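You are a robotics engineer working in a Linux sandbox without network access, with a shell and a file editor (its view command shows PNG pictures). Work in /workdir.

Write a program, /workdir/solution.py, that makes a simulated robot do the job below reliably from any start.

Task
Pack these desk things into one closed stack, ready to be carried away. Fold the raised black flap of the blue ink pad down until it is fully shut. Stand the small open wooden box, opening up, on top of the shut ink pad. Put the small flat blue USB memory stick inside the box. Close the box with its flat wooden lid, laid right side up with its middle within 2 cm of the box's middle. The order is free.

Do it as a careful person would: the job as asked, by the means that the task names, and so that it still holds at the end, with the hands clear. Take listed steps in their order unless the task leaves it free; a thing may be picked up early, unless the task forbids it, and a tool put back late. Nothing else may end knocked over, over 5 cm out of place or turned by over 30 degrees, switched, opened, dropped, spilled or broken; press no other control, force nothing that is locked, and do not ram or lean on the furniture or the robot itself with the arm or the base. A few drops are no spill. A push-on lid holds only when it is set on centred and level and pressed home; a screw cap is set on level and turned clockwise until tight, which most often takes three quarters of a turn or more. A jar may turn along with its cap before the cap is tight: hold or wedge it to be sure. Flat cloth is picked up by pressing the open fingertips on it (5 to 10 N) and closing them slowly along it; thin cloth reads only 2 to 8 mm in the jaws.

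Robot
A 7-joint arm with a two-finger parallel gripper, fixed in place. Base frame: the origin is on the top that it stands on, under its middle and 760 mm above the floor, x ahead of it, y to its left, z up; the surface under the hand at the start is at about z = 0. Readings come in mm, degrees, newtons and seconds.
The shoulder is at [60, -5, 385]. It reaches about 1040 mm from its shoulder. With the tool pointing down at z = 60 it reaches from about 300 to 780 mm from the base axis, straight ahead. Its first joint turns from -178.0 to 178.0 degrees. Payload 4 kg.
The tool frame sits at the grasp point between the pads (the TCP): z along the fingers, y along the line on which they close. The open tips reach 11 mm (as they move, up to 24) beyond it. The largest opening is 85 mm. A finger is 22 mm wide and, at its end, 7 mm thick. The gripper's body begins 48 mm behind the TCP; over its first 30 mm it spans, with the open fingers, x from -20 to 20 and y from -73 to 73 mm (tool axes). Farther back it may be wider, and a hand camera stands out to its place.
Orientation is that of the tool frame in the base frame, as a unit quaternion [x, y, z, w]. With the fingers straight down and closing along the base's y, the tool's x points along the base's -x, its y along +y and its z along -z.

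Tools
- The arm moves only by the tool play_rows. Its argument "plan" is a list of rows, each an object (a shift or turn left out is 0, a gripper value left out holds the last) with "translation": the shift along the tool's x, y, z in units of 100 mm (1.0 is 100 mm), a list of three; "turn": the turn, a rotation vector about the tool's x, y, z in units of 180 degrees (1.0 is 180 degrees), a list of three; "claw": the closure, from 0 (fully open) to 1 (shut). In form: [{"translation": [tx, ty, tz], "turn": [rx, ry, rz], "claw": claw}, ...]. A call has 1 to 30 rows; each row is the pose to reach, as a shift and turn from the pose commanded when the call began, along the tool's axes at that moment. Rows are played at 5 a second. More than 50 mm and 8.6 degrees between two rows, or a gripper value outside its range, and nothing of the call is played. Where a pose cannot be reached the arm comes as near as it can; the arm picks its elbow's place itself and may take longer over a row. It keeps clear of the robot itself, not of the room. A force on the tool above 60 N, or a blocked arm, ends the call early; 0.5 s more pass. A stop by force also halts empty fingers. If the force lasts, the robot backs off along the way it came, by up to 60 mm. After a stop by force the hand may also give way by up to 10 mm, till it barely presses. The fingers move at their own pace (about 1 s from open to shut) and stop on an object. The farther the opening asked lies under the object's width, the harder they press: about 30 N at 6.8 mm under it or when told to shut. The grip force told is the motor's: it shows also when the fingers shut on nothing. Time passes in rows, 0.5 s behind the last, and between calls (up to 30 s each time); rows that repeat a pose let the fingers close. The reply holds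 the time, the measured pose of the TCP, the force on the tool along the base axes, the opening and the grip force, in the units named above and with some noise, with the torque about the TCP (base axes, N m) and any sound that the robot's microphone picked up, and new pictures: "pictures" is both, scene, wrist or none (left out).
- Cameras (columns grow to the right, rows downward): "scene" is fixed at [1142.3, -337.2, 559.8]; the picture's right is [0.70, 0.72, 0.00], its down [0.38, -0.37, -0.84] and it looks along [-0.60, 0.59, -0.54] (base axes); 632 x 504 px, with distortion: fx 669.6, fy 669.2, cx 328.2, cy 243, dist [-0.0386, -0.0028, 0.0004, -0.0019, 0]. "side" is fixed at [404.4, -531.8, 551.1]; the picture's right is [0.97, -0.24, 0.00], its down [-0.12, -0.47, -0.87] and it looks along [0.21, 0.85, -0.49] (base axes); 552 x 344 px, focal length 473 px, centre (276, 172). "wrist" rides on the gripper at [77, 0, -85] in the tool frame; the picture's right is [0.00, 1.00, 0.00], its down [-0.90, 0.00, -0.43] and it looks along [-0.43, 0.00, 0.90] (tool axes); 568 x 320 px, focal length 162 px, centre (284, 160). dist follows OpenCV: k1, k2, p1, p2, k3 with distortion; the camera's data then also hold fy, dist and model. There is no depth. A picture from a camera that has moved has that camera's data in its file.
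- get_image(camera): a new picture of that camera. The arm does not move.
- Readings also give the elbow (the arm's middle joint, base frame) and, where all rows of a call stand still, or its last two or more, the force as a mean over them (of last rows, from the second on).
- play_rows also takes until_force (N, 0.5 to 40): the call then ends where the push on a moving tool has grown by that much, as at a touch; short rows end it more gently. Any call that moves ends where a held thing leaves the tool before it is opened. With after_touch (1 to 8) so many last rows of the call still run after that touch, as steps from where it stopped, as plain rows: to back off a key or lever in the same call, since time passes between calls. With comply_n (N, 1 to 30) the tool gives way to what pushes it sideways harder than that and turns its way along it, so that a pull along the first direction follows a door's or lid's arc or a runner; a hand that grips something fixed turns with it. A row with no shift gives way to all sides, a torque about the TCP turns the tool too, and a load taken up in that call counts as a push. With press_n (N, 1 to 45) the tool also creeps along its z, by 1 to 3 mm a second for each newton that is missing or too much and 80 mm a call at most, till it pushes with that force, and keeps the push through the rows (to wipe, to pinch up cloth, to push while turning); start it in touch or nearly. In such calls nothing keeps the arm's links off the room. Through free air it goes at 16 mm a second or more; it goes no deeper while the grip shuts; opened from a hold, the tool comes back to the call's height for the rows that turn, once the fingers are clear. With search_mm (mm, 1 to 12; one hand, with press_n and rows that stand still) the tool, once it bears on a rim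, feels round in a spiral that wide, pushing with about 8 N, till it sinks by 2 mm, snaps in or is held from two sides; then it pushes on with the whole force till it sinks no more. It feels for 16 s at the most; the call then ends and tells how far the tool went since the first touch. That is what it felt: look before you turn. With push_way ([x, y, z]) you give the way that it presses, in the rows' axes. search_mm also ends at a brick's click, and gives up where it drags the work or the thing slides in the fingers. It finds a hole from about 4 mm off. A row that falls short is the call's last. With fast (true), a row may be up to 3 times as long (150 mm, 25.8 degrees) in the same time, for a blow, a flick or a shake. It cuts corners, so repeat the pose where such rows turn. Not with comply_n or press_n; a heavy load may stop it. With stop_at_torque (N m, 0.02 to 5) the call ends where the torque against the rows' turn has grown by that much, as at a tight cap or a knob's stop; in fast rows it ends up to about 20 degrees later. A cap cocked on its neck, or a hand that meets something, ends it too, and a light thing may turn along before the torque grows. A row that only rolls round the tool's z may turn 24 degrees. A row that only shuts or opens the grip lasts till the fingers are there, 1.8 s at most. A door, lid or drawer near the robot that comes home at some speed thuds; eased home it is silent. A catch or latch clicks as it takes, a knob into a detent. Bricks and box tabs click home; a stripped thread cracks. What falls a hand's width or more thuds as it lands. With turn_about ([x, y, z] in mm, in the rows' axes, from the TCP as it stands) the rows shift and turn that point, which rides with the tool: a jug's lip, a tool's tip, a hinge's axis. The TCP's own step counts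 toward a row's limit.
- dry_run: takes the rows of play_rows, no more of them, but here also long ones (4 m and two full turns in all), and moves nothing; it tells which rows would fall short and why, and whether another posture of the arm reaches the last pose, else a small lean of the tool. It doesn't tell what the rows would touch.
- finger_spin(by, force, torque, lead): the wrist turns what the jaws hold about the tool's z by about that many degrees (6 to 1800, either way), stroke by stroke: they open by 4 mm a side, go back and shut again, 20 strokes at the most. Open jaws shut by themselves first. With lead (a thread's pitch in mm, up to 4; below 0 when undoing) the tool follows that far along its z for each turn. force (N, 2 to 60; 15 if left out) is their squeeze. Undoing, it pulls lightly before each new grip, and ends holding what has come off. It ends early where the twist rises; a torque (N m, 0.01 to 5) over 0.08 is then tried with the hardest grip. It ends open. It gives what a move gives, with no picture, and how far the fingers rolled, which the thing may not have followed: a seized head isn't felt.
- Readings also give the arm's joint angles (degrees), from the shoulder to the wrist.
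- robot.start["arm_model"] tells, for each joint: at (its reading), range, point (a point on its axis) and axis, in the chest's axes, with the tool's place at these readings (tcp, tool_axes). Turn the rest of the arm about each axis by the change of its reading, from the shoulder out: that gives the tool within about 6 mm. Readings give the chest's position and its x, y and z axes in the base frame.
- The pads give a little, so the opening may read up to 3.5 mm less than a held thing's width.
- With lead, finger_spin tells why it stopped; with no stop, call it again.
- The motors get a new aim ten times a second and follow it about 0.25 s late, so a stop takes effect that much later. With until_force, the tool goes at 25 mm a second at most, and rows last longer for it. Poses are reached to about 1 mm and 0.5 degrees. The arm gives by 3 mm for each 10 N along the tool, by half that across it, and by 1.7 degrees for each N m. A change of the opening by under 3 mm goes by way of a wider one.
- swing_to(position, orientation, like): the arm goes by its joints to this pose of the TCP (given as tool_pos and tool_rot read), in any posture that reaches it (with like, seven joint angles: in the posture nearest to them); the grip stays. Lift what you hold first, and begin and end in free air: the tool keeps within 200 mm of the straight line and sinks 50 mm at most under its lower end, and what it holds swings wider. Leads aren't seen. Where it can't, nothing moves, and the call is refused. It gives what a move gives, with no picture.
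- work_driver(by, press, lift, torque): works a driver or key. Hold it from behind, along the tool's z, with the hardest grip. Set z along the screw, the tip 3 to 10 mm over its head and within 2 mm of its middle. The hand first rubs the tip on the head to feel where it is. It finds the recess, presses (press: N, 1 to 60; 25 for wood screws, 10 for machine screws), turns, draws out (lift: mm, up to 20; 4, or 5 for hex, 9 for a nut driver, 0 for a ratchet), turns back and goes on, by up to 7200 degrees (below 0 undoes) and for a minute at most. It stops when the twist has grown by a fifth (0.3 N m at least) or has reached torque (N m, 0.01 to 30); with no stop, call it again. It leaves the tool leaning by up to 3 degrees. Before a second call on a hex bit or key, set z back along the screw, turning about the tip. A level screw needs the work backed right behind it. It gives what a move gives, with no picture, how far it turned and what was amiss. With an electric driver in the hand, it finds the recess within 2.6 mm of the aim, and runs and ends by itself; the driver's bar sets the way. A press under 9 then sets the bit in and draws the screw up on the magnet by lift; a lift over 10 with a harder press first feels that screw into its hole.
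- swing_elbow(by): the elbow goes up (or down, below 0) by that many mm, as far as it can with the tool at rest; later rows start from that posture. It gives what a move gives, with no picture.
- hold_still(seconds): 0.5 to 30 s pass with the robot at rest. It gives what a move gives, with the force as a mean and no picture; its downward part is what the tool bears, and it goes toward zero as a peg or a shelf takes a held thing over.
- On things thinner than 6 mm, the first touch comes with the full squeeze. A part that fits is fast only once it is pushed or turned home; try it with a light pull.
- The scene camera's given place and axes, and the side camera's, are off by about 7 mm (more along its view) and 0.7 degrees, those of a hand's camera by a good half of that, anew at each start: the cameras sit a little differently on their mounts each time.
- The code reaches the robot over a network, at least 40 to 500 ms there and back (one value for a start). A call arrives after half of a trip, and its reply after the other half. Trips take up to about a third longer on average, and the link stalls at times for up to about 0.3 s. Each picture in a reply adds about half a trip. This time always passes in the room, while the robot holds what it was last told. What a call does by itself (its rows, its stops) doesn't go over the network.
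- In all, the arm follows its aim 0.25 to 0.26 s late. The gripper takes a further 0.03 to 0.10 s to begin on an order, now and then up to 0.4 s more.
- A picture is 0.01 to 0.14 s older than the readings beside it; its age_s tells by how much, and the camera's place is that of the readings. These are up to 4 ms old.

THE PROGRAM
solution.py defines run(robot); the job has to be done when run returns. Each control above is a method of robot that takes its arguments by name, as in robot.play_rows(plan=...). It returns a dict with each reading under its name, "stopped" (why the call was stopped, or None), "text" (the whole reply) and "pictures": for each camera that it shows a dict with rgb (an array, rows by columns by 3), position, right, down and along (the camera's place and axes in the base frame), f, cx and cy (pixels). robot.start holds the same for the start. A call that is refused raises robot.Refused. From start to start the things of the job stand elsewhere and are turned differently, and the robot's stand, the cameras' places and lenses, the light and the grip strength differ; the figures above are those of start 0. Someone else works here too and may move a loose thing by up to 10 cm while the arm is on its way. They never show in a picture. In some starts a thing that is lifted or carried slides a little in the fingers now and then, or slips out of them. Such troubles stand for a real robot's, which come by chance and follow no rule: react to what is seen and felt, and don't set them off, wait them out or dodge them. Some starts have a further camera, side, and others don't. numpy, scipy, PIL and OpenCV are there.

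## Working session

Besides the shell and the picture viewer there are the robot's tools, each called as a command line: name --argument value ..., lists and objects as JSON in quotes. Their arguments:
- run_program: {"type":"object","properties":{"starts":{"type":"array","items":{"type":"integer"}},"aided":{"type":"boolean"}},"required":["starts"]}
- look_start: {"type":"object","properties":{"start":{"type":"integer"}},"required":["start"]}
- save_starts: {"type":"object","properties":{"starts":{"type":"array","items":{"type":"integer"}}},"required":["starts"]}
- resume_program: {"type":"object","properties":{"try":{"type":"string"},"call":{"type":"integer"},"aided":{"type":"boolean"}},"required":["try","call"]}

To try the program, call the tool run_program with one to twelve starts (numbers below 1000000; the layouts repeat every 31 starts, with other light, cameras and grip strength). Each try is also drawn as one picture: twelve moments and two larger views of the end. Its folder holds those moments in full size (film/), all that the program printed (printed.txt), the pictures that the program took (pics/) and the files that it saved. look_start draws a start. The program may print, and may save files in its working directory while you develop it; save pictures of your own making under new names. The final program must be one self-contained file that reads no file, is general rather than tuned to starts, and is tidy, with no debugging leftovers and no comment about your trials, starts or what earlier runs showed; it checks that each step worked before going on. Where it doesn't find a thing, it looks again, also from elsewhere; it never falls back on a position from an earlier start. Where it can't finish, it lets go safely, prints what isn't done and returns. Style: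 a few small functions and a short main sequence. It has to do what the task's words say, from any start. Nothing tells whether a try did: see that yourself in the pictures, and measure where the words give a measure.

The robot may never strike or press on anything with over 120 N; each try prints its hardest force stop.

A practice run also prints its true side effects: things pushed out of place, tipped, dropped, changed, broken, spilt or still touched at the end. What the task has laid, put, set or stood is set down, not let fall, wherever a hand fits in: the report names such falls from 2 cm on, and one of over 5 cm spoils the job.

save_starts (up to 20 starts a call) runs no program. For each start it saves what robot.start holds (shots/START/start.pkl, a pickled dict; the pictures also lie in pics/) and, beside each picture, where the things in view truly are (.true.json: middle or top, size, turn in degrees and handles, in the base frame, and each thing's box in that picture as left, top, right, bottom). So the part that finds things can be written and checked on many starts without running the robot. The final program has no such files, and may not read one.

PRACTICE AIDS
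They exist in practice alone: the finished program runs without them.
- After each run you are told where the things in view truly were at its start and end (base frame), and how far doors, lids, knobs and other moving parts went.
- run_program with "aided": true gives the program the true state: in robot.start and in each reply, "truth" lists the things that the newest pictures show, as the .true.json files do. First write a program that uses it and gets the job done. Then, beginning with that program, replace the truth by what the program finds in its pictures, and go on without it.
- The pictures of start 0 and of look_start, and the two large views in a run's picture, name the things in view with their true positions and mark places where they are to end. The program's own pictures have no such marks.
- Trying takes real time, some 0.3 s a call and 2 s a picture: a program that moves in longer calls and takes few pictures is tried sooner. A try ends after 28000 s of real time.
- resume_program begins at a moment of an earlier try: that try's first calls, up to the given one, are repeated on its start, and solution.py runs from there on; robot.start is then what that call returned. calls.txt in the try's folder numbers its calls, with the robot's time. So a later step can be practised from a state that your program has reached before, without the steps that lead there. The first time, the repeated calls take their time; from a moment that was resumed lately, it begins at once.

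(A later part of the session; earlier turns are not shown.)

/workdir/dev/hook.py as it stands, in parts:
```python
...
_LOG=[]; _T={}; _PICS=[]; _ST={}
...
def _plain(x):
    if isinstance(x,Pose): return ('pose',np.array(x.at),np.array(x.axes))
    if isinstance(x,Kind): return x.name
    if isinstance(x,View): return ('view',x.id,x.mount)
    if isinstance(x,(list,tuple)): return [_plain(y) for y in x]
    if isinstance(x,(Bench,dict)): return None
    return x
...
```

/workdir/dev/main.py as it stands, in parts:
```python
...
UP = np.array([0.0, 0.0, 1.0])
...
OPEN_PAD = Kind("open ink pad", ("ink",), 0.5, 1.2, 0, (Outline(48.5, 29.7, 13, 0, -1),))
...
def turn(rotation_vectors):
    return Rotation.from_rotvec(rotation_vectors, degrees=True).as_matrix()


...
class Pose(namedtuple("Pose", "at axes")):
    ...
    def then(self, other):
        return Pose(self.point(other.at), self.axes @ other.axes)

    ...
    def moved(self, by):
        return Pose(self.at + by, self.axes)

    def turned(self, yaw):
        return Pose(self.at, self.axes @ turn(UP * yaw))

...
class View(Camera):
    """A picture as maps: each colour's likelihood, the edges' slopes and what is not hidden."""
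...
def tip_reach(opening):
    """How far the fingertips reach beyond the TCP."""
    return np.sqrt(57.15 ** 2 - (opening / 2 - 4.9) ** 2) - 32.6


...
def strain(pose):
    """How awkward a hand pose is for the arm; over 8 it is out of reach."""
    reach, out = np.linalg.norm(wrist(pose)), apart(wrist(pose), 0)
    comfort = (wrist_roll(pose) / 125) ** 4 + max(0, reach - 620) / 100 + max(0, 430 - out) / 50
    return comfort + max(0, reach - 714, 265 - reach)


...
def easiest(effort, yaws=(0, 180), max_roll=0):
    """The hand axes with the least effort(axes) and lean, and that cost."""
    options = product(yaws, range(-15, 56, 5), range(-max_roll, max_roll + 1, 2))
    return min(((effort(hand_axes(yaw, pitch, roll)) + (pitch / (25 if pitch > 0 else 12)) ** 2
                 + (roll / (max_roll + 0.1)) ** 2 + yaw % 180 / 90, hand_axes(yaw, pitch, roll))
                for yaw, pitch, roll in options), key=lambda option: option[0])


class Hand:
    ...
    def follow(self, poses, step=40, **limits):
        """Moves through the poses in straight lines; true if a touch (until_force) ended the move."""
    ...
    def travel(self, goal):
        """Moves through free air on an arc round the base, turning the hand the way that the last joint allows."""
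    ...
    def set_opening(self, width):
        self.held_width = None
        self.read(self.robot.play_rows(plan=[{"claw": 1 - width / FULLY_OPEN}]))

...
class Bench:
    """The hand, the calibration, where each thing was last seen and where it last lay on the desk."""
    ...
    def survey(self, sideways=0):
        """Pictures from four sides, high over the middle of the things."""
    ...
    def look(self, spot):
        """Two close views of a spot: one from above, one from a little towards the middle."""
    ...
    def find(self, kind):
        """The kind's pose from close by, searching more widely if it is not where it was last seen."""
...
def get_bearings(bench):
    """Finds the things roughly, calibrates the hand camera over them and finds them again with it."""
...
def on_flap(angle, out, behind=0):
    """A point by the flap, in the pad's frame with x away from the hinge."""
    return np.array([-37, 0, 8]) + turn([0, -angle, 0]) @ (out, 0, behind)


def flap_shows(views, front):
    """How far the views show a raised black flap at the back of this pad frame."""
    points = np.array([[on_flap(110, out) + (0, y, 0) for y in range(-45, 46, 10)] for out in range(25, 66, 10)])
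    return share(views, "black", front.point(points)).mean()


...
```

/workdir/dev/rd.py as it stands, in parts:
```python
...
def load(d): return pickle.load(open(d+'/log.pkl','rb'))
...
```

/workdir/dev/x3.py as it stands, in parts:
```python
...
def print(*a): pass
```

run_program --starts '[186,187,188,189,190,191,192,193,194,195,196,197]'

```text
start 186: the program ran to its end; ended at 313 s after 229 calls; force stops 0; side effects: none; picture: runs/025_start186/film.png
truly, at the start (base frame, mm): ink pad lid middle [646.0, 166.0, 41.0], turned to 110.1 degrees (shut 0.0, open 180.0); wooden card box middle [865.0, 193.0, 12.0], turned 145.0 degrees; ink pad middle [700.0, 173.0, 7.0], turned 97.0 degrees; blue memory stick middle [770.0, 42.0, 5.0], turned 0.0 degrees; wooden lid middle [587.0, 75.0, 4.0], turned 0.0 degrees; keyboard middle [280.0, 185.0, 13.0], turned 1.0 degrees
truly, at the end (base frame, mm): ink pad lid middle [697.0, 174.0, 14.0], turned to -0.0 degrees (shut 0.0, open 180.0); wooden card box middle [694.0, 173.0, 28.0], turned -84.0 degrees; ink pad middle [697.0, 174.0, 7.0], turned 97.0 degrees; blue memory stick middle [693.0, 176.0, 25.0], turned 7.0 degrees; wooden lid middle [693.0, 173.0, 41.0], turned 96.0 degrees; microfibre cloth middle [727.0, 419.0, 3.0]; battery pack middle [460.0, 350.0, 28.0], turned 0.0 degrees; sponge middle [1010.0, 175.0, 16.0]; spray bottle trigger middle [555.0, 487.0, 180.0], turned to -0.0 degrees (shut 0.0, open 20.0); battery pack middle [450.0, 420.0, 28.0], turned 10.0 degrees; water bottle middle [620.0, 530.0, 107.0], turned 0.0 degrees; lid middle [620.0, 530.0, 210.0], turned 0.0 degrees; spray bottle middle [525.0, 495.0, 112.0], turned 165.0 degrees; cordless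 desk lamp middle [940.0, 451.0, 228.0], turned 0.0 degrees; battery charger middle [370.0, 400.0, 17.0], turned 0.0 degrees; keyboard middle [280.0, 185.0, 13.0], turned 1.0 degrees
truly, parts that move: ink pad lid turns from 0 (shut) to 180 (open) degrees: 110.1 at the start, -0 to 110.1 on the way, -0 at the end; spray bottle trigger turns from 0 (shut) to 20 (open) degrees: -0 at the start, -0 to -0 on the way, -0 at the end; desk lamp switch slides from 0 (shut) to 2 (open) mm: -0 at the start, -0 to -0 on the way, -0 at the end
Trying again: the thing slipped out of the fingers
The stack is packed.

start 187: the program ran to its end; ended at 375 s after 247 calls; force stops 0; side effects: none; picture: runs/025_start187/film.png
truly, at the start (base frame, mm): ink pad lid middle [682.0, 139.0, 1.0], turned to 110.1 degrees (shut 0.0, open 180.0); wooden card box middle [478.0, 79.0, -28.0], turned -13.0 degrees; ink pad middle [628.0, 147.0, -33.0], turned -98.0 degrees; blue memory stick middle [480.0, 308.0, -35.0], turned -180.0 degrees; wooden lid middle [553.0, 336.0, -36.0], turned -180.0 degrees; lid middle [630.0, -180.0, 170.0], turned 180.0 degrees; desk mains plug middle [520.0, -288.0, 130.0], turned -180.0 degrees; water bottle middle [630.0, -180.0, 67.0], turned -180.0 degrees; spray bottle trigger middle [695.0, -137.0, 140.0], turned to -0.0 degrees (shut 0.0, open 20.0); desk mains cord middle [483.0, -237.0, -27.0]; cordless desk lamp middle [310.0, -101.0, 188.0], turned 180.0 degrees; microfibre cloth middle [523.0, -69.0, -37.0]; spray bottle middle [725.0, -145.0, 72.0], turned -15.0 degrees; desk lamp switch middle [263.0, -173.0, -18.0], slid to -0.0 (shut 0.0, open 2.0); battery pack middle [800.0, -70.0, -12.0], turned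 -170.0 degrees; battery pack middle [790.0, 0.0, -12.0], turned -180.0 degrees
truly, at the end (base frame, mm): ink pad lid middle [628.0, 147.0, -26.0], turned to -0.0 degrees (shut 0.0, open 180.0); wooden card box middle [628.0, 147.0, -12.0], turned 83.0 degrees; ink pad middle [628.0, 147.0, -33.0], turned -98.0 degrees; blue memory stick middle [625.0, 144.0, -15.0], turned 173.0 degrees; wooden lid middle [628.0, 146.0, 1.0], turned -97.0 degrees; battery pack middle [790.0, 0.0, -12.0], turned -180.0 degrees; microfibre cloth middle [523.0, -69.0, -37.0]; spray bottle trigger middle [695.0, -137.0, 140.0], turned to -0.0 degrees (shut 0.0, open 20.0); battery pack middle [800.0, -70.0, -12.0], turned -170.0 degrees; spray bottle middle [725.0, -145.0, 72.0], turned -15.0 degrees; lid middle [630.0, -180.0, 170.0], turned 180.0 degrees; water bottle middle [630.0, -180.0, 67.0], turned -180.0 degrees; battery charger middle [880.0, -50.0, -23.0], turned 180.0 degrees; keyboard middle [970.0, 165.0, -27.0], turned -179.0 degrees; orange memory stick middle [980.0, 42.0, -35.0], turned -160.0 degrees; sponge middle [240.0, 175.0, -24.0]
truly, parts that move: ink pad lid turns from 0 (shut) to 180 (open) degrees: 110.1 at the start, -0 to 110.1 on the way, -0 at the end; spray bottle trigger turns from 0 (shut) to 20 (open) degrees: -0 at the start, -0 to -0 on the way, -0 at the end; desk lamp switch slides from 0 (shut) to 2 (open) mm: -0 at the start, -0 to -0 on the way, -0 at the end
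Trying again: the thing slipped out of the fingers
Trying again: the thing slipped out of the fingers
Trying again: the thing slipped out of the fingers
The stack is packed.

start 188: the program ran to its end; ended at 241 s after 185 calls; force stops 0; side effects: none; picture: runs/025_start188/film.png
truly, at the start (base frame, mm): ink pad lid middle [351.0, 502.0, 41.0], turned to 110.1 degrees (shut 0.0, open 180.0); wooden card box middle [395.0, 682.0, 12.0], turned -61.0 degrees; ink pad middle [303.0, 529.0, 7.0], turned -119.0 degrees; blue memory stick middle [515.0, 574.0, 5.0], turned 45.0 degrees; wooden lid middle [552.0, 467.0, 4.0], turned 45.0 degrees; keyboard middle [67.0, 329.0, 13.0], turned 46.0 degrees
truly, at the end (base frame, mm): ink pad lid middle [303.0, 529.0, 14.0], turned to -0.0 degrees (shut 0.0, open 180.0); wooden card box middle [302.0, 529.0, 28.0], turned -119.0 degrees; ink pad middle [303.0, 529.0, 7.0], turned -119.0 degrees; blue memory stick middle [304.0, 533.0, 25.0], turned -31.0 degrees; wooden lid middle [302.0, 530.0, 41.0], turned 61.0 degrees; battery pack middle [78.0, 573.0, 28.0], turned 45.0 degrees; battery pack middle [21.0, 615.0, 28.0], turned 55.0 degrees; keyboard middle [67.0, 329.0, 13.0], turned 46.0 degrees; spray bottle trigger middle [48.0, 737.0, 180.0], turned to -0.0 degrees (shut 0.0, open 20.0); microfibre cloth middle [218.0, 810.0, 3.0]; battery charger middle [-21.0, 544.0, 17.0], turned 45.0 degrees; spray bottle middle [21.0, 721.0, 112.0], turned -150.0 degrees; orange memory stick middle [-27.0, 409.0, 5.0], turned 65.0 degrees; lid middle [64.0, 813.0, 210.0], turned 45.0 degrees; water bottle middle [64.0, 813.0, 107.0], turned 45.0 degrees
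truly, parts that move: ink pad lid turns from 0 (shut) to 180 (open) degrees: 110.1 at the start, -0 to 110.1 on the way, -0 at the end; spray bottle trigger turns from 0 (shut) to 20 (open) degrees: -0 at the start, -0 to -0 on the way, -0 at the end; desk lamp switch slides from 0 (shut) to 2 (open) mm: -0 at the start, -0 to -0 on the way, -0 at the end
The stack is packed.

start 189: the program ran to its end; ended at 301 s after 224 calls; force stops 0; side effects: none; picture: runs/025_start189/film.png
truly, at the start (base frame, mm): ink pad lid middle [552.0, 136.0, 41.0], turned to 110.1 degrees (shut 0.0, open 180.0); wooden card box middle [662.0, 195.0, 12.0], turned 142.0 degrees; ink pad middle [499.0, 149.0, 7.0], turned -103.0 degrees; blue memory stick middle [620.0, 92.0, 5.0], turned 0.0 degrees; wooden lid middle [537.0, 36.0, 4.0], turned 0.0 degrees
truly, at the end (base frame, mm): ink pad lid middle [498.0, 149.0, 14.0], turned to -0.0 degrees (shut 0.0, open 180.0); wooden card box middle [498.0, 149.0, 28.0], turned -104.0 degrees; ink pad middle [498.0, 149.0, 7.0], turned -104.0 degrees; blue memory stick middle [500.0, 153.0, 25.0], turned -13.0 degrees; wooden lid middle [498.0, 150.0, 41.0], turned 76.0 degrees; battery pack middle [310.0, 400.0, 28.0], turned 0.0 degrees; microfibre cloth middle [577.0, 469.0, 3.0]; sponge middle [860.0, 225.0, 16.0]; keyboard middle [130.0, 235.0, 13.0], turned 1.0 degrees; battery pack middle [300.0, 470.0, 28.0], turned 10.0 degrees; spray bottle trigger middle [405.0, 537.0, 180.0], turned to -0.0 degrees (shut 0.0, open 20.0); spray bottle middle [375.0, 545.0, 112.0], turned 165.0 degrees; battery charger middle [220.0, 450.0, 17.0], turned 0.0 degrees
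truly, parts that move: ink pad lid turns from 0 (shut) to 180 (open) degrees: 110.1 at the start, -0 to 110.1 on the way, -0 at the end; spray bottle trigger turns from 0 (shut) to 20 (open) degrees: -0 at the start, -0 to -0 on the way, -0 at the end; desk lamp switch slides from 0 (shut) to 2 (open) mm: -0 at the start, -0 to -0 on the way, -0 at the end
Trying again: the box is not where it was
The stack is packed.

start 190: the program ran to its end; ended at 447 s after 267 calls; force stops 0; side effects: none; picture: runs/025_start190/film.png
truly, at the start (base frame, mm): ink pad lid middle [500.0, 123.0, 41.0], turned to 110.1 degrees (shut 0.0, open 180.0); wooden card box middle [564.0, 352.0, 12.0], turned -12.0 degrees; ink pad middle [555.0, 126.0, 7.0], turned 93.0 degrees; blue memory stick middle [620.0, 92.0, 5.0], turned 0.0 degrees; wooden lid middle [437.0, 25.0, 4.0], turned 0.0 degrees
truly, at the end (base frame, mm): ink pad lid middle [555.0, 126.0, 14.0], turned to -0.0 degrees (shut 0.0, open 180.0); wooden card box middle [555.0, 127.0, 28.0], turned 93.0 degrees; ink pad middle [555.0, 126.0, 7.0], turned 93.0 degrees; blue memory stick middle [554.0, 130.0, 25.0], turned 4.0 degrees; wooden lid middle [555.0, 128.0, 41.0], turned 93.0 degrees; sponge middle [860.0, 225.0, 16.0]; microfibre cloth middle [577.0, 469.0, 3.0]; battery pack middle [310.0, 400.0, 28.0], turned 0.0 degrees
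truly, parts that move: ink pad lid turns from 0 (shut) to 180 (open) degrees: 110.1 at the start, -0 to 110.1 on the way, -0 at the end; spray bottle trigger turns from 0 (shut) to 20 (open) degrees: -0 at the start, -0 to -0 on the way, -0 at the end
Trying again: the thing slipped out of the fingers
Trying again: the memory stick is not where it was
The stack is packed.

start 191: the program ran to its end; ended at 348 s after 219 calls; force stops 0; side effects: none; picture: runs/025_start191/film.png
truly, at the start (base frame, mm): ink pad lid middle [493.0, 85.0, 41.0], turned to 110.1 degrees (shut 0.0, open 180.0); wooden card box middle [618.0, 278.0, 12.0], turned 155.0 degrees; ink pad middle [438.0, 82.0, 7.0], turned -86.0 degrees; blue memory stick middle [620.0, 92.0, 5.0], turned 0.0 degrees; wooden lid middle [387.0, -29.0, 4.0], turned 0.0 degrees; spray bottle trigger middle [405.0, 537.0, 180.0], turned to -0.0 degrees (shut 0.0, open 20.0); battery pack middle [310.0, 400.0, 28.0], turned 0.0 degrees; battery pack middle [300.0, 470.0, 28.0], turned 10.0 degrees; battery charger middle [220.0, 450.0, 17.0], turned 0.0 degrees; lid middle [470.0, 580.0, 210.0], turned 0.0 degrees; spray bottle middle [375.0, 545.0, 112.0], turned 165.0 degrees; keyboard middle [130.0, 235.0, 13.0], turned 1.0 degrees; orange memory stick middle [120.0, 358.0, 5.0], turned 20.0 degrees; water bottle middle [470.0, 580.0, 107.0], turned 0.0 degrees; backup key middle [26.0, 418.0, 30.0], slid to -0.0 (shut 0.0, open 2.0); pen middle [115.0, 535.0, 5.0], turned 17.0 degrees
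truly, at the end (base frame, mm): ink pad lid middle [438.0, 82.0, 14.0], turned to -0.0 degrees (shut 0.0, open 180.0); wooden card box middle [441.0, 83.0, 28.0], turned -88.0 degrees; ink pad middle [438.0, 82.0, 7.0], turned -86.0 degrees; blue memory stick middle [440.0, 87.0, 25.0], turned -1.0 degrees; wooden lid middle [441.0, 86.0, 43.0], turned 92.0 degrees; battery pack middle [310.0, 400.0, 28.0], turned 0.0 degrees; keyboard middle [130.0, 235.0, 13.0], turned 1.0 degrees; battery pack middle [300.0, 470.0, 28.0], turned 10.0 degrees; microfibre cloth middle [577.0, 469.0, 3.0]; orange memory stick middle [120.0, 358.0, 5.0], turned 20.0 degrees
truly, parts that move: ink pad lid turns from 0 (shut) to 180 (open) degrees: 110.1 at the start, -0 to 110.1 on the way, -0 at the end; spray bottle trigger turns from 0 (shut) to 20 (open) degrees: -0 at the start, -0 to -0 on the way, -0 at the end; backup key slides from 0 (shut) to 2 (open) mm: -0 at the start, -0 to -0 on the way, -0 at the end; desk lamp switch slides from 0 (shut) to 2 (open) mm: -0 at the start, -0 to -0 on the way, -0 at the end
Trying again: the thing slipped out of the fingers
Trying again: the thing slipped out of the fingers
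The stack is packed.

start 192: the program ran to its end; ended at 368 s after 235 calls; force stops 0; side effects: none; picture: runs/025_start192/film.png
truly, at the start (base frame, mm): ink pad lid middle [646.0, 232.0, 1.0], turned to 110.1 degrees (shut 0.0, open 180.0); wooden card box middle [483.0, 151.0, -28.0], turned -149.0 degrees; ink pad middle [669.0, 182.0, -33.0], turned 24.0 degrees; blue memory stick middle [480.0, 308.0, -35.0], turned 180.0 degrees; wooden lid middle [707.0, 283.0, -36.0], turned 180.0 degrees; sponge middle [240.0, 175.0, -24.0]
truly, at the end (base frame, mm): ink pad lid middle [669.0, 181.0, -26.0], turned to -0.0 degrees (shut 0.0, open 180.0); wooden card box middle [670.0, 183.0, -12.0], turned -155.0 degrees; ink pad middle [669.0, 181.0, -33.0], turned 24.0 degrees; blue memory stick middle [664.0, 182.0, -15.0], turned 116.0 degrees; wooden lid middle [671.0, 183.0, 1.0], turned -155.0 degrees; battery pack middle [790.0, 0.0, -12.0], turned 180.0 degrees; battery pack middle [800.0, -70.0, -12.0], turned -170.0 degrees; microfibre cloth middle [523.0, -69.0, -37.0]; spray bottle trigger middle [695.0, -137.0, 140.0], turned to -0.0 degrees (shut 0.0, open 20.0); spray bottle middle [725.0, -145.0, 72.0], turned -15.0 degrees; battery charger middle [880.0, -50.0, -23.0], turned 180.0 degrees; keyboard middle [970.0, 165.0, -27.0], turned -179.0 degrees; water bottle middle [630.0, -180.0, 67.0], turned 180.0 degrees; lid middle [630.0, -180.0, 170.0], turned 180.0 degrees; sponge middle [240.0, 175.0, -24.0]
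truly, parts that move: ink pad lid turns from 0 (shut) to 180 (open) degrees: 110.1 at the start, -0 to 110.1 on the way, -0 at the end; spray bottle trigger turns from 0 (shut) to 20 (open) degrees: -0 at the start, -0 to -0 on the way, -0 at the end; desk lamp switch slides from 0 (shut) to 2 (open) mm: -0 at the start, -0 to -0 on the way, -0 at the end
Trying again: the lid is not where it was
The stack is packed.

start 193: the program ran to its end; ended at 261 s after 206 calls; force stops 0; side effects: none; picture: runs/025_start193/film.png
truly, at the start (base frame, mm): ink pad lid middle [586.0, 254.0, 41.0], turned to 110.1 degrees (shut 0.0, open 180.0); wooden card box middle [640.0, 300.0, 12.0], turned 0.0 degrees; ink pad middle [597.0, 200.0, 7.0], turned 11.0 degrees; blue memory stick middle [620.0, 92.0, 5.0], turned 0.0 degrees; wooden lid middle [487.0, 34.0, 4.0], turned 0.0 degrees
truly, at the end (base frame, mm): ink pad lid middle [597.0, 200.0, 14.0], turned to -0.0 degrees (shut 0.0, open 180.0); wooden card box middle [598.0, 203.0, 28.0], turned 11.0 degrees; ink pad middle [597.0, 200.0, 7.0], turned 11.0 degrees; blue memory stick middle [602.0, 204.0, 25.0], turned -78.0 degrees; wooden lid middle [597.0, 202.0, 41.0], turned 12.0 degrees; microfibre cloth middle [577.0, 469.0, 3.0]; sponge middle [860.0, 225.0, 16.0]; battery pack middle [310.0, 400.0, 28.0], turned 0.0 degrees; spray bottle trigger middle [405.0, 537.0, 180.0], turned to -0.0 degrees (shut 0.0, open 20.0); lid middle [470.0, 580.0, 210.0], turned 0.0 degrees; water bottle middle [470.0, 580.0, 107.0], turned 0.0 degrees; battery pack middle [300.0, 470.0, 28.0], turned 10.0 degrees; cordless desk lamp middle [790.0, 501.0, 228.0], turned 0.0 degrees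; spray bottle middle [375.0, 545.0, 112.0], turned 165.0 degrees
truly, parts that move: ink pad lid turns from 0 (shut) to 180 (open) degrees: 110.1 at the start, -0 to 110.1 on the way, -0 at the end; spray bottle trigger turns from 0 (shut) to 20 (open) degrees: -0 at the start, -0 to -0 on the way, -0 at the end; desk lamp switch slides from 0 (shut) to 2 (open) mm: -0 at the start, -0 to -0 on the way, -0 at the end
The stack is packed.

start 194: the program ran to its end; ended at 381 s after 236 calls; force stops 0; side effects: none; picture: runs/025_start194/film.png
truly, at the start (base frame, mm): ink pad lid middle [681.0, 217.0, 41.0], turned to 110.1 degrees (shut 0.0, open 180.0); wooden card box middle [768.0, 333.0, 12.0], turned -17.0 degrees; ink pad middle [627.0, 228.0, 7.0], turned -102.0 degrees; blue memory stick middle [820.0, 92.0, 5.0], turned 0.0 degrees; wooden lid middle [536.0, 108.0, 4.0], turned 0.0 degrees
truly, at the end (base frame, mm): ink pad lid middle [626.0, 228.0, 14.0], turned to -0.0 degrees (shut 0.0, open 180.0); wooden card box middle [625.0, 229.0, 28.0], turned 79.0 degrees; ink pad middle [626.0, 228.0, 7.0], turned -102.0 degrees; blue memory stick middle [627.0, 233.0, 25.0], turned -13.0 degrees; wooden lid middle [625.0, 226.0, 43.0], turned 79.0 degrees; battery pack middle [510.0, 400.0, 28.0], turned 0.0 degrees; battery pack middle [500.0, 470.0, 28.0], turned 10.0 degrees; keyboard middle [330.0, 235.0, 13.0], turned 1.0 degrees; spray bottle trigger middle [605.0, 537.0, 180.0], turned to -0.0 degrees (shut 0.0, open 20.0); microfibre cloth middle [777.0, 469.0, 3.0]; battery charger middle [420.0, 450.0, 17.0], turned 0.0 degrees; spray bottle middle [575.0, 545.0, 112.0], turned 165.0 degrees; orange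 memory stick middle [320.0, 358.0, 5.0], turned 20.0 degrees; water bottle middle [670.0, 580.0, 107.0], turned 0.0 degrees; lid middle [670.0, 580.0, 210.0], turned 0.0 degrees
truly, parts that move: ink pad lid turns from 0 (shut) to 180 (open) degrees: 110.1 at the start, -0 to 110.1 on the way, -0 at the end; spray bottle trigger turns from 0 (shut) to 20 (open) degrees: -0 at the start, -0 to -0 on the way, -0 at the end; backup key slides from 0 (shut) to 2 (open) mm: -0 at the start, -0 to -0 on the way, -0 at the end
Trying again: the thing slipped out of the fingers
The stack is packed.

start 195: the program ran to its end; ended at 301 s after 222 calls; force stops 0; side effects: none; picture: runs/025_start195/film.png
truly, at the start (base frame, mm): ink pad lid middle [667.0, 196.0, 41.0], turned to 110.1 degrees (shut 0.0, open 180.0); wooden card box middle [830.0, 217.0, 12.0], turned 173.0 degrees; ink pad middle [645.0, 246.0, 7.0], turned -157.0 degrees; blue memory stick middle [820.0, 92.0, 5.0], turned 0.0 degrees; wooden lid middle [784.0, 10.0, 4.0], turned 0.0 degrees; keyboard middle [330.0, 235.0, 13.0], turned 1.0 degrees
truly, at the end (base frame, mm): ink pad lid middle [708.0, 276.0, 37.0], turned to 41.8 degrees (shut 0.0, open 180.0); wooden card box middle [830.0, 217.0, 12.0], turned 173.0 degrees; ink pad middle [706.0, 289.0, 7.0], turned -173.0 degrees; blue memory stick middle [820.0, 92.0, 5.0], turned 0.0 degrees; wooden lid middle [784.0, 10.0, 4.0], turned 0.0 degrees; battery pack middle [510.0, 400.0, 28.0], turned 0.0 degrees; keyboard middle [330.0, 235.0, 13.0], turned 1.0 degrees; battery pack middle [500.0, 470.0, 28.0], turned 10.0 degrees; microfibre cloth middle [777.0, 469.0, 3.0]; spray bottle trigger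 middle [605.0, 537.0, 180.0], turned to -0.0 degrees (shut 0.0, open 20.0); battery charger middle [420.0, 450.0, 17.0], turned 0.0 degrees; orange memory stick middle [320.0, 358.0, 5.0], turned 20.0 degrees
truly, parts that move: ink pad lid turns from 0 (shut) to 180 (open) degrees: 110.1 at the start, 41.8 to 110.1 on the way, 41.8 at the end; spray bottle trigger turns from 0 (shut) to 20 (open) degrees: -0 at the start, -0 to -0 on the way, -0 at the end; backup key slides from 0 (shut) to 2 (open) mm: -0 at the start, -0 to -0 on the way, -0 at the end
Trying again: the fingers missed the flap
Not finished (the open ink pad is not to be found): the flap is not shut; the box is not in place; the memory stick is not in place; the lid is not in place

start 196: the program ran to its end; ended at 280 s after 198 calls; force stops 0; side effects: none; picture: runs/025_start196/film.png
truly, at the start (base frame, mm): ink pad lid middle [772.0, 51.0, 41.0], turned to 110.1 degrees (shut 0.0, open 180.0); wooden card box middle [833.0, 268.0, 12.0], turned -16.0 degrees; ink pad middle [724.0, 76.0, 7.0], turned -118.0 degrees; blue memory stick middle [820.0, 92.0, 5.0], turned 0.0 degrees; wooden lid middle [539.0, 21.0, 4.0], turned 0.0 degrees; keyboard middle [330.0, 235.0, 13.0], turned 1.0 degrees; battery pack middle [510.0, 400.0, 28.0], turned 0.0 degrees
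truly, at the end (base frame, mm): ink pad lid middle [724.0, 76.0, 14.0], turned to -0.0 degrees (shut 0.0, open 180.0); wooden card box middle [722.0, 76.0, 28.0], turned 63.0 degrees; ink pad middle [724.0, 76.0, 7.0], turned -118.0 degrees; blue memory stick middle [725.0, 79.0, 25.0], turned -28.0 degrees; wooden lid middle [722.0, 76.0, 41.0], turned 63.0 degrees; sponge middle [1060.0, 225.0, 16.0]; battery pack middle [510.0, 400.0, 28.0], turned 0.0 degrees; keyboard middle [330.0, 235.0, 13.0], turned 1.0 degrees
truly, parts that move: ink pad lid turns from 0 (shut) to 180 (open) degrees: 110.1 at the start, -0 to 110.1 on the way, -0 at the end; spray bottle trigger turns from 0 (shut) to 20 (open) degrees: -0 at the start, -0 to -0 on the way, -0 at the end; desk lamp switch slides from 0 (shut) to 2 (open) mm: -0 at the start, -0 to -0 on the way, -0 at the end
The stack is packed.

start 197: the program ran to its end; ended at 281 s after 207 calls; force stops 0; side effects: none; picture: runs/025_start197/film.png
truly, at the start (base frame, mm): ink pad lid middle [473.0, 209.0, 41.0], turned to 110.1 degrees (shut 0.0, open 180.0); wooden card box middle [584.0, 257.0, 12.0], turned -115.0 degrees; ink pad middle [437.0, 250.0, 7.0], turned -139.0 degrees; blue memory stick middle [620.0, 92.0, 5.0], turned 0.0 degrees; wooden lid middle [546.0, 112.0, 4.0], turned 0.0 degrees; spray bottle trigger middle [405.0, 537.0, 180.0], turned to -0.0 degrees (shut 0.0, open 20.0); lid middle [470.0, 580.0, 210.0], turned 0.0 degrees; battery pack middle [310.0, 400.0, 28.0], turned 0.0 degrees; spray bottle middle [375.0, 545.0, 112.0], turned 165.0 degrees; battery pack middle [300.0, 470.0, 28.0], turned 10.0 degrees; water bottle middle [470.0,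 580.0, 107.0], turned 0.0 degrees; battery charger middle [220.0, 450.0, 17.0], turned 0.0 degrees; microfibre cloth middle [577.0, 469.0, 3.0]; desk mains plug middle [580.0, 688.0, 170.0], turned 0.0 degrees; keyboard middle [130.0, 235.0, 13.0], turned 1.0 degrees; orange memory stick middle [120.0, 358.0, 5.0], turned 20.0 degrees
truly, at the end (base frame, mm): ink pad lid middle [436.0, 250.0, 14.0], turned to -0.0 degrees (shut 0.0, open 180.0); wooden card box middle [437.0, 252.0, 28.0], turned -139.0 degrees; ink pad middle [436.0, 250.0, 7.0], turned -139.0 degrees; blue memory stick middle [440.0, 253.0, 25.0], turned -48.0 degrees; wooden lid middle [438.0, 252.0, 41.0], turned 41.0 degrees; battery pack middle [310.0, 400.0, 28.0], turned 0.0 degrees; battery pack middle [300.0, 470.0, 28.0], turned 10.0 degrees; spray bottle trigger middle [405.0, 537.0, 180.0], turned to -0.0 degrees (shut 0.0, open 20.0); microfibre cloth middle [577.0, 469.0, 3.0]; spray bottle middle [375.0, 545.0, 112.0], turned 165.0 degrees; battery charger middle [220.0, 450.0, 17.0], turned 0.0 degrees; keyboard middle [130.0, 235.0, 13.0], turned 1.0 degrees; water bottle middle [470.0, 580.0, 107.0], turned 0.0 degrees; lid middle [470.0, 580.0, 210.0], turned 0.0 degrees; orange memory stick middle [120.0, 358.0, 5.0], turned 20.0 degrees
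truly, parts that move: ink pad lid turns from 0 (shut) to 180 (open) degrees: 110.1 at the start, -0 to 110.1 on the way, -0 at the end; spray bottle trigger turns from 0 (shut) to 20 (open) degrees: -0 at the start, -0 to -0 on the way, -0 at the end
Trying again: the box is not where it was
The stack is packed.
```

```bash
cd /workdir; ls runs/025_start195 runs/025_start195/pics | head -70 | tr '\n' ' '; awk '$2>45 && $2<110' runs/025_start195/calls.txt | tr '\n' ';'
```

```text
runs/025_start195: calls.txt film film.png pics printed.txt solution.py  runs/025_start195/pics: 000_scene.json 000_scene.png 000_side.json 000_side.png 000_wrist.json 000_wrist.png 001_scene.json 001_scene.png 009_wrist.json 009_wrist.png 014_wrist.json 014_wrist.png 021_wrist.json 021_wrist.png 028_wrist.json 028_wrist.png 039_wrist.json 039_wrist.png 043_wrist.json 043_wrist.png 050_wrist.json 050_wrist.png 066_wrist.json 066_wrist.png 069_wrist.json 069_wrist.png 078_wrist.json 078_wrist.png 082_wrist.json 082_wrist.png 089_wrist.json 089_wrist.png 096_wrist.json 096_wrist.png 097_scene.json 097_scene.png 107_wrist.json 107_wrist.png 110_wrist.json 110_wrist.png 118_wrist.json 118_wrist.png 123_wrist.json 123_wrist.png 130_wrist.json 130_wrist.png 136_wrist.json 136_wrist.png 137_scene.json 137_scene.png 147_wrist.json 147_wrist.png 150_wrist.json 150_wrist.png 158_wrist.json 158_wrist.png 162_wrist.json 162_wrist.png 169_wrist.json 169_wrist.png 175_wrist.json 27 46.6 s play_rows;28 48.0 s swing_to;29 49.7 s play_rows;30 51.0 s swing_to;31 51.9 s play_rows;32 52.0 s get_image;33 54.0 s play_rows;34 55.5 s play_rows;35 55.6 s get_image;36 58.2 s play_rows;37 60.0 s play_rows;38 61.6 s swing_to;39 62.4 s play_rows;40 64.7 s play_rows;41 64.8 s get_image;42 66.9 s play_rows;43 72.7 s play_rows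;44 79.3 s play_rows;45 84.4 s play_rows;46 85.8 s play_rows;47 87.8 s play_rows;48 89.7 s play_rows;49 91.5 s play_rows;50 93.2 s swing_to;51 94.0 s play_rows;52 94.1 s get_image;53 95.3 s play_rows;54 96.2 s play_rows;55 96.3 s get_image;56 97.6 s play_rows;57 99.6 s play_rows;58 100.9 s swing_to;59 102.8 s play_rows;60 103.9 s swing_to;61 104.7 s play_rows;62 104.8 s get_image;63 106.7 s play_rows;64 108.3 s play_rows;65 109.1 s play_rows;66 109.2 s get_image;
```

View /workdir/runs/025_start195/film.png

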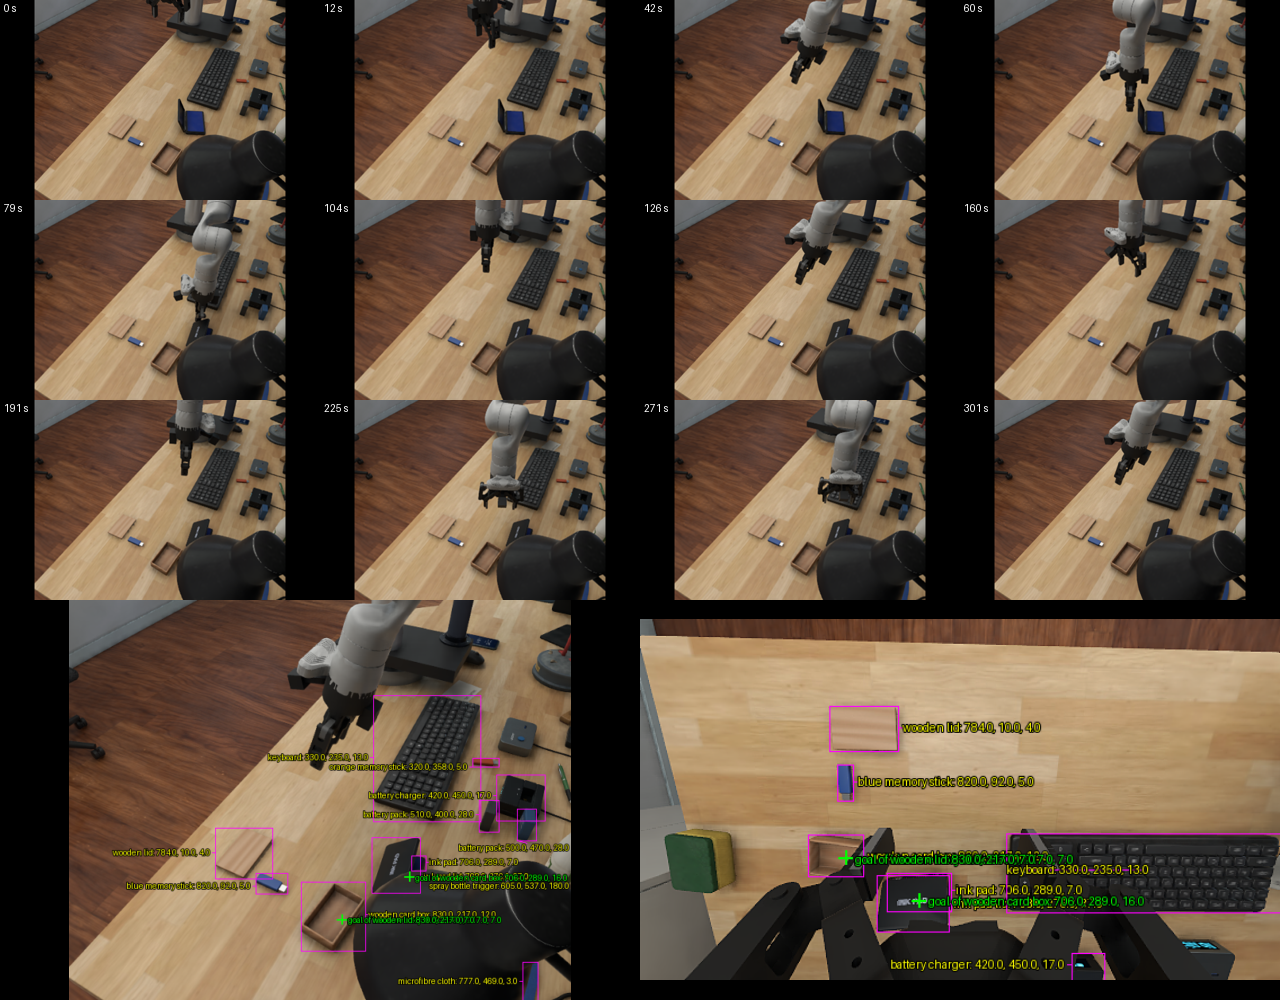

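```bash
cd /workdir && cat mont.py | head -20; python - <<'EOF'
import cv2,numpy as np
d='runs/025_start195/pics/'
ims=[cv2.imread(d+f'{n}_wrist.png') for n in ('043','050','066','069')]
cv2.imwrite('m.png',np.vstack([np.hstack(ims[:2]),np.hstack(ims[2:])]))
EOF
ls runs/025_start195/film | tr '\n' ' '
```

```text
import pickle,sys,numpy as np,cv2
def mont(ims,cols,out,sc=1):
    ims=[cv2.resize(i,None,fx=sc,fy=sc,interpolation=cv2.INTER_CUBIC if sc>1 else cv2.INTER_AREA) for i in ims]
    h=max(i.shape[0] for i in ims); w=max(i.shape[1] for i in ims)
    rows=(len(ims)+cols-1)//cols
    M=np.zeros((rows*h,cols*w,3),np.uint8)
    for k,i in enumerate(ims):
        M[k//cols*h:k//cols*h+i.shape[0],k%cols*w:k%cols*w+i.shape[1]]=i
    cv2.imwrite(out,M[...,::-1])
if __name__=='__main__':
    cam=sys.argv[1]; ims=[]
    for s in sys.argv[3:]:
        d=pickle.load(open(f'shots/{s}/start.pkl','rb'))
        i=d['pictures'][cam]['rgb'].copy(); cv2.putText(i,s,(5,25),0,0.9,(255,255,0),2); ims.append(i)
    mont(ims,3,sys.argv[2])
00_0s.png 01_12s.png 02_42s.png 03_60s.png 04_79s.png 05_104s.png 06_126s.png 07_160s.png 08_191s.png 09_225s.png 10_271s.png 11_301s.png 
```

View /workdir/m.png

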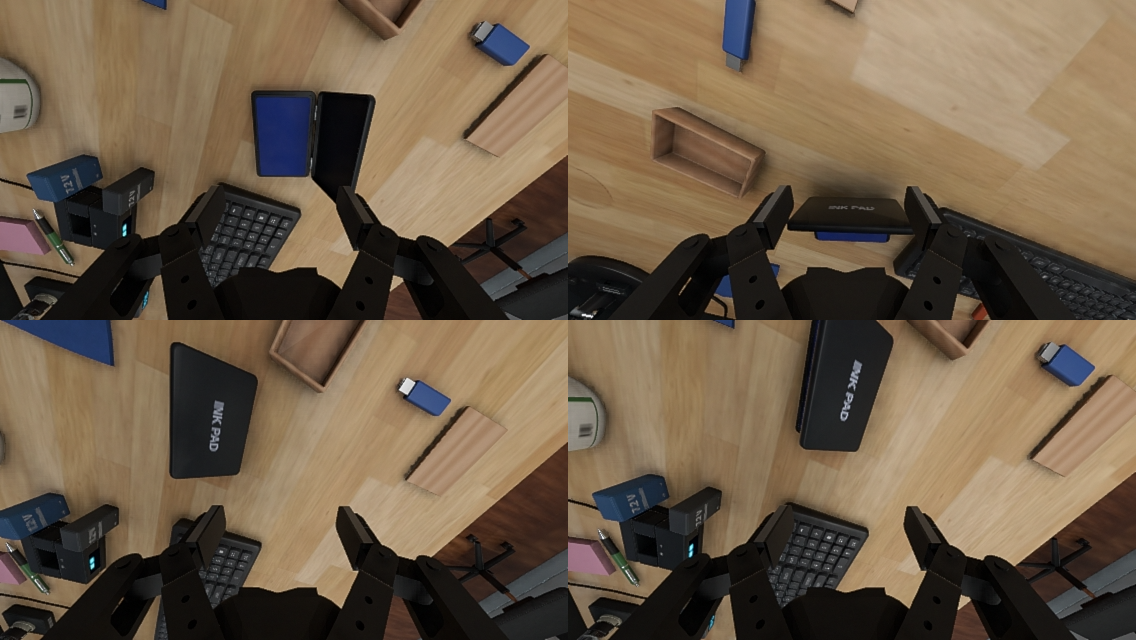

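```bash
cd /workdir && python - <<'EOF'
import sys; sys.path[:0]=['dev','.']
from rd import *
n=0
for d in sorted(glob.glob('runs/0[012]*_start*')):
    if not os.path.exists(d+'/log.pkl'): continue
    try: D=load(d)
    except: continue
    if 'pics' not in D: continue
    c=[p['truth']['ink pad']['centre'] for p in D['pics'] if p.get('truth') and 'ink pad' in p['truth']]
    if not c: continue
    n+=1
    j=np.linalg.norm(np.diff(c,axis=0),axis=1)
    if len(j) and j.max()>15: print(d,j.argmax(),j.max().round())
print(n)
print(D['pics'][5]['truth']['ink pad lid'])
EOF
cat > dev/x5.py <<'EOF'

def _harness(robot):
    bench=Bench(robot); hand=bench.hand; get_bearings(bench); rng=np.random.default_rng(int(abs(hand.pose.at[0])*10))
    pad=bench.find(OPEN_PAD)
    front = max(pad.turned(90), pad.turned(-90), key=lambda pose: flap_shows(bench.views, pose))
    def pose_at(point, axes): return front.then(Pose(point - tip_reach(0) * axes[:, 2], axes))
    pt=lambda a: on_flap(a, 58, 8) - (11, 0, 0)
    _, axes = easiest(lambda axes: max(strain(pose_at(pt(k), axes)) for k in (110, 10)), max_roll=10)
    last=110
    for a in np.array([92,78,66,54,40,26,12])+rng.uniform(-5,5):
        behind=pose_at(pt(min(110,last+15))-(10,0,0),axes)
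        hand.travel(behind.moved(UP*40)); hand.set_opening(0)
        hand.follow([behind]+[pose_at(pt(x),axes) for x in np.linspace(last,a,4)],step=12,until_force=8); last=a
        hand.follow([hand.pose.moved(front.axes@(-8,0,8))])
        for r in (rng.uniform(50,90),rng.uniform(0,15)):
            spot=pad.moved(r*turn(UP*rng.uniform(0,360))[:,0]).turned(rng.uniform(-15,15))
            _LOG.append(('set','look',_plain(bench.look(spot)),_plain(spot),bench.desk))
        if 30<a<60:
            _LOG.append(('set','survey',_plain([View(p,bench.mount) for p in bench.survey()]),_plain(Pose(bench.middle,np.eye(3))),bench.desk))
_run=_harness
EOF
cat dev/main.py dev/hook.py dev/x5.py > solution.py
```

```text
runs/016_start3 136 70.0
60
{'name': 'ink pad lid', 'centre': [626.0, 190.0, 1.0], 'handles': [[617.0, 186.0, 35.0]], 'moves': 'turns', 'axis': [0.37, -0.93, 0.0], 'pivot': [643.0, 196.0, -32.0], 'now': 110.1, 'shut_open': [0.0, 180.0]}
```

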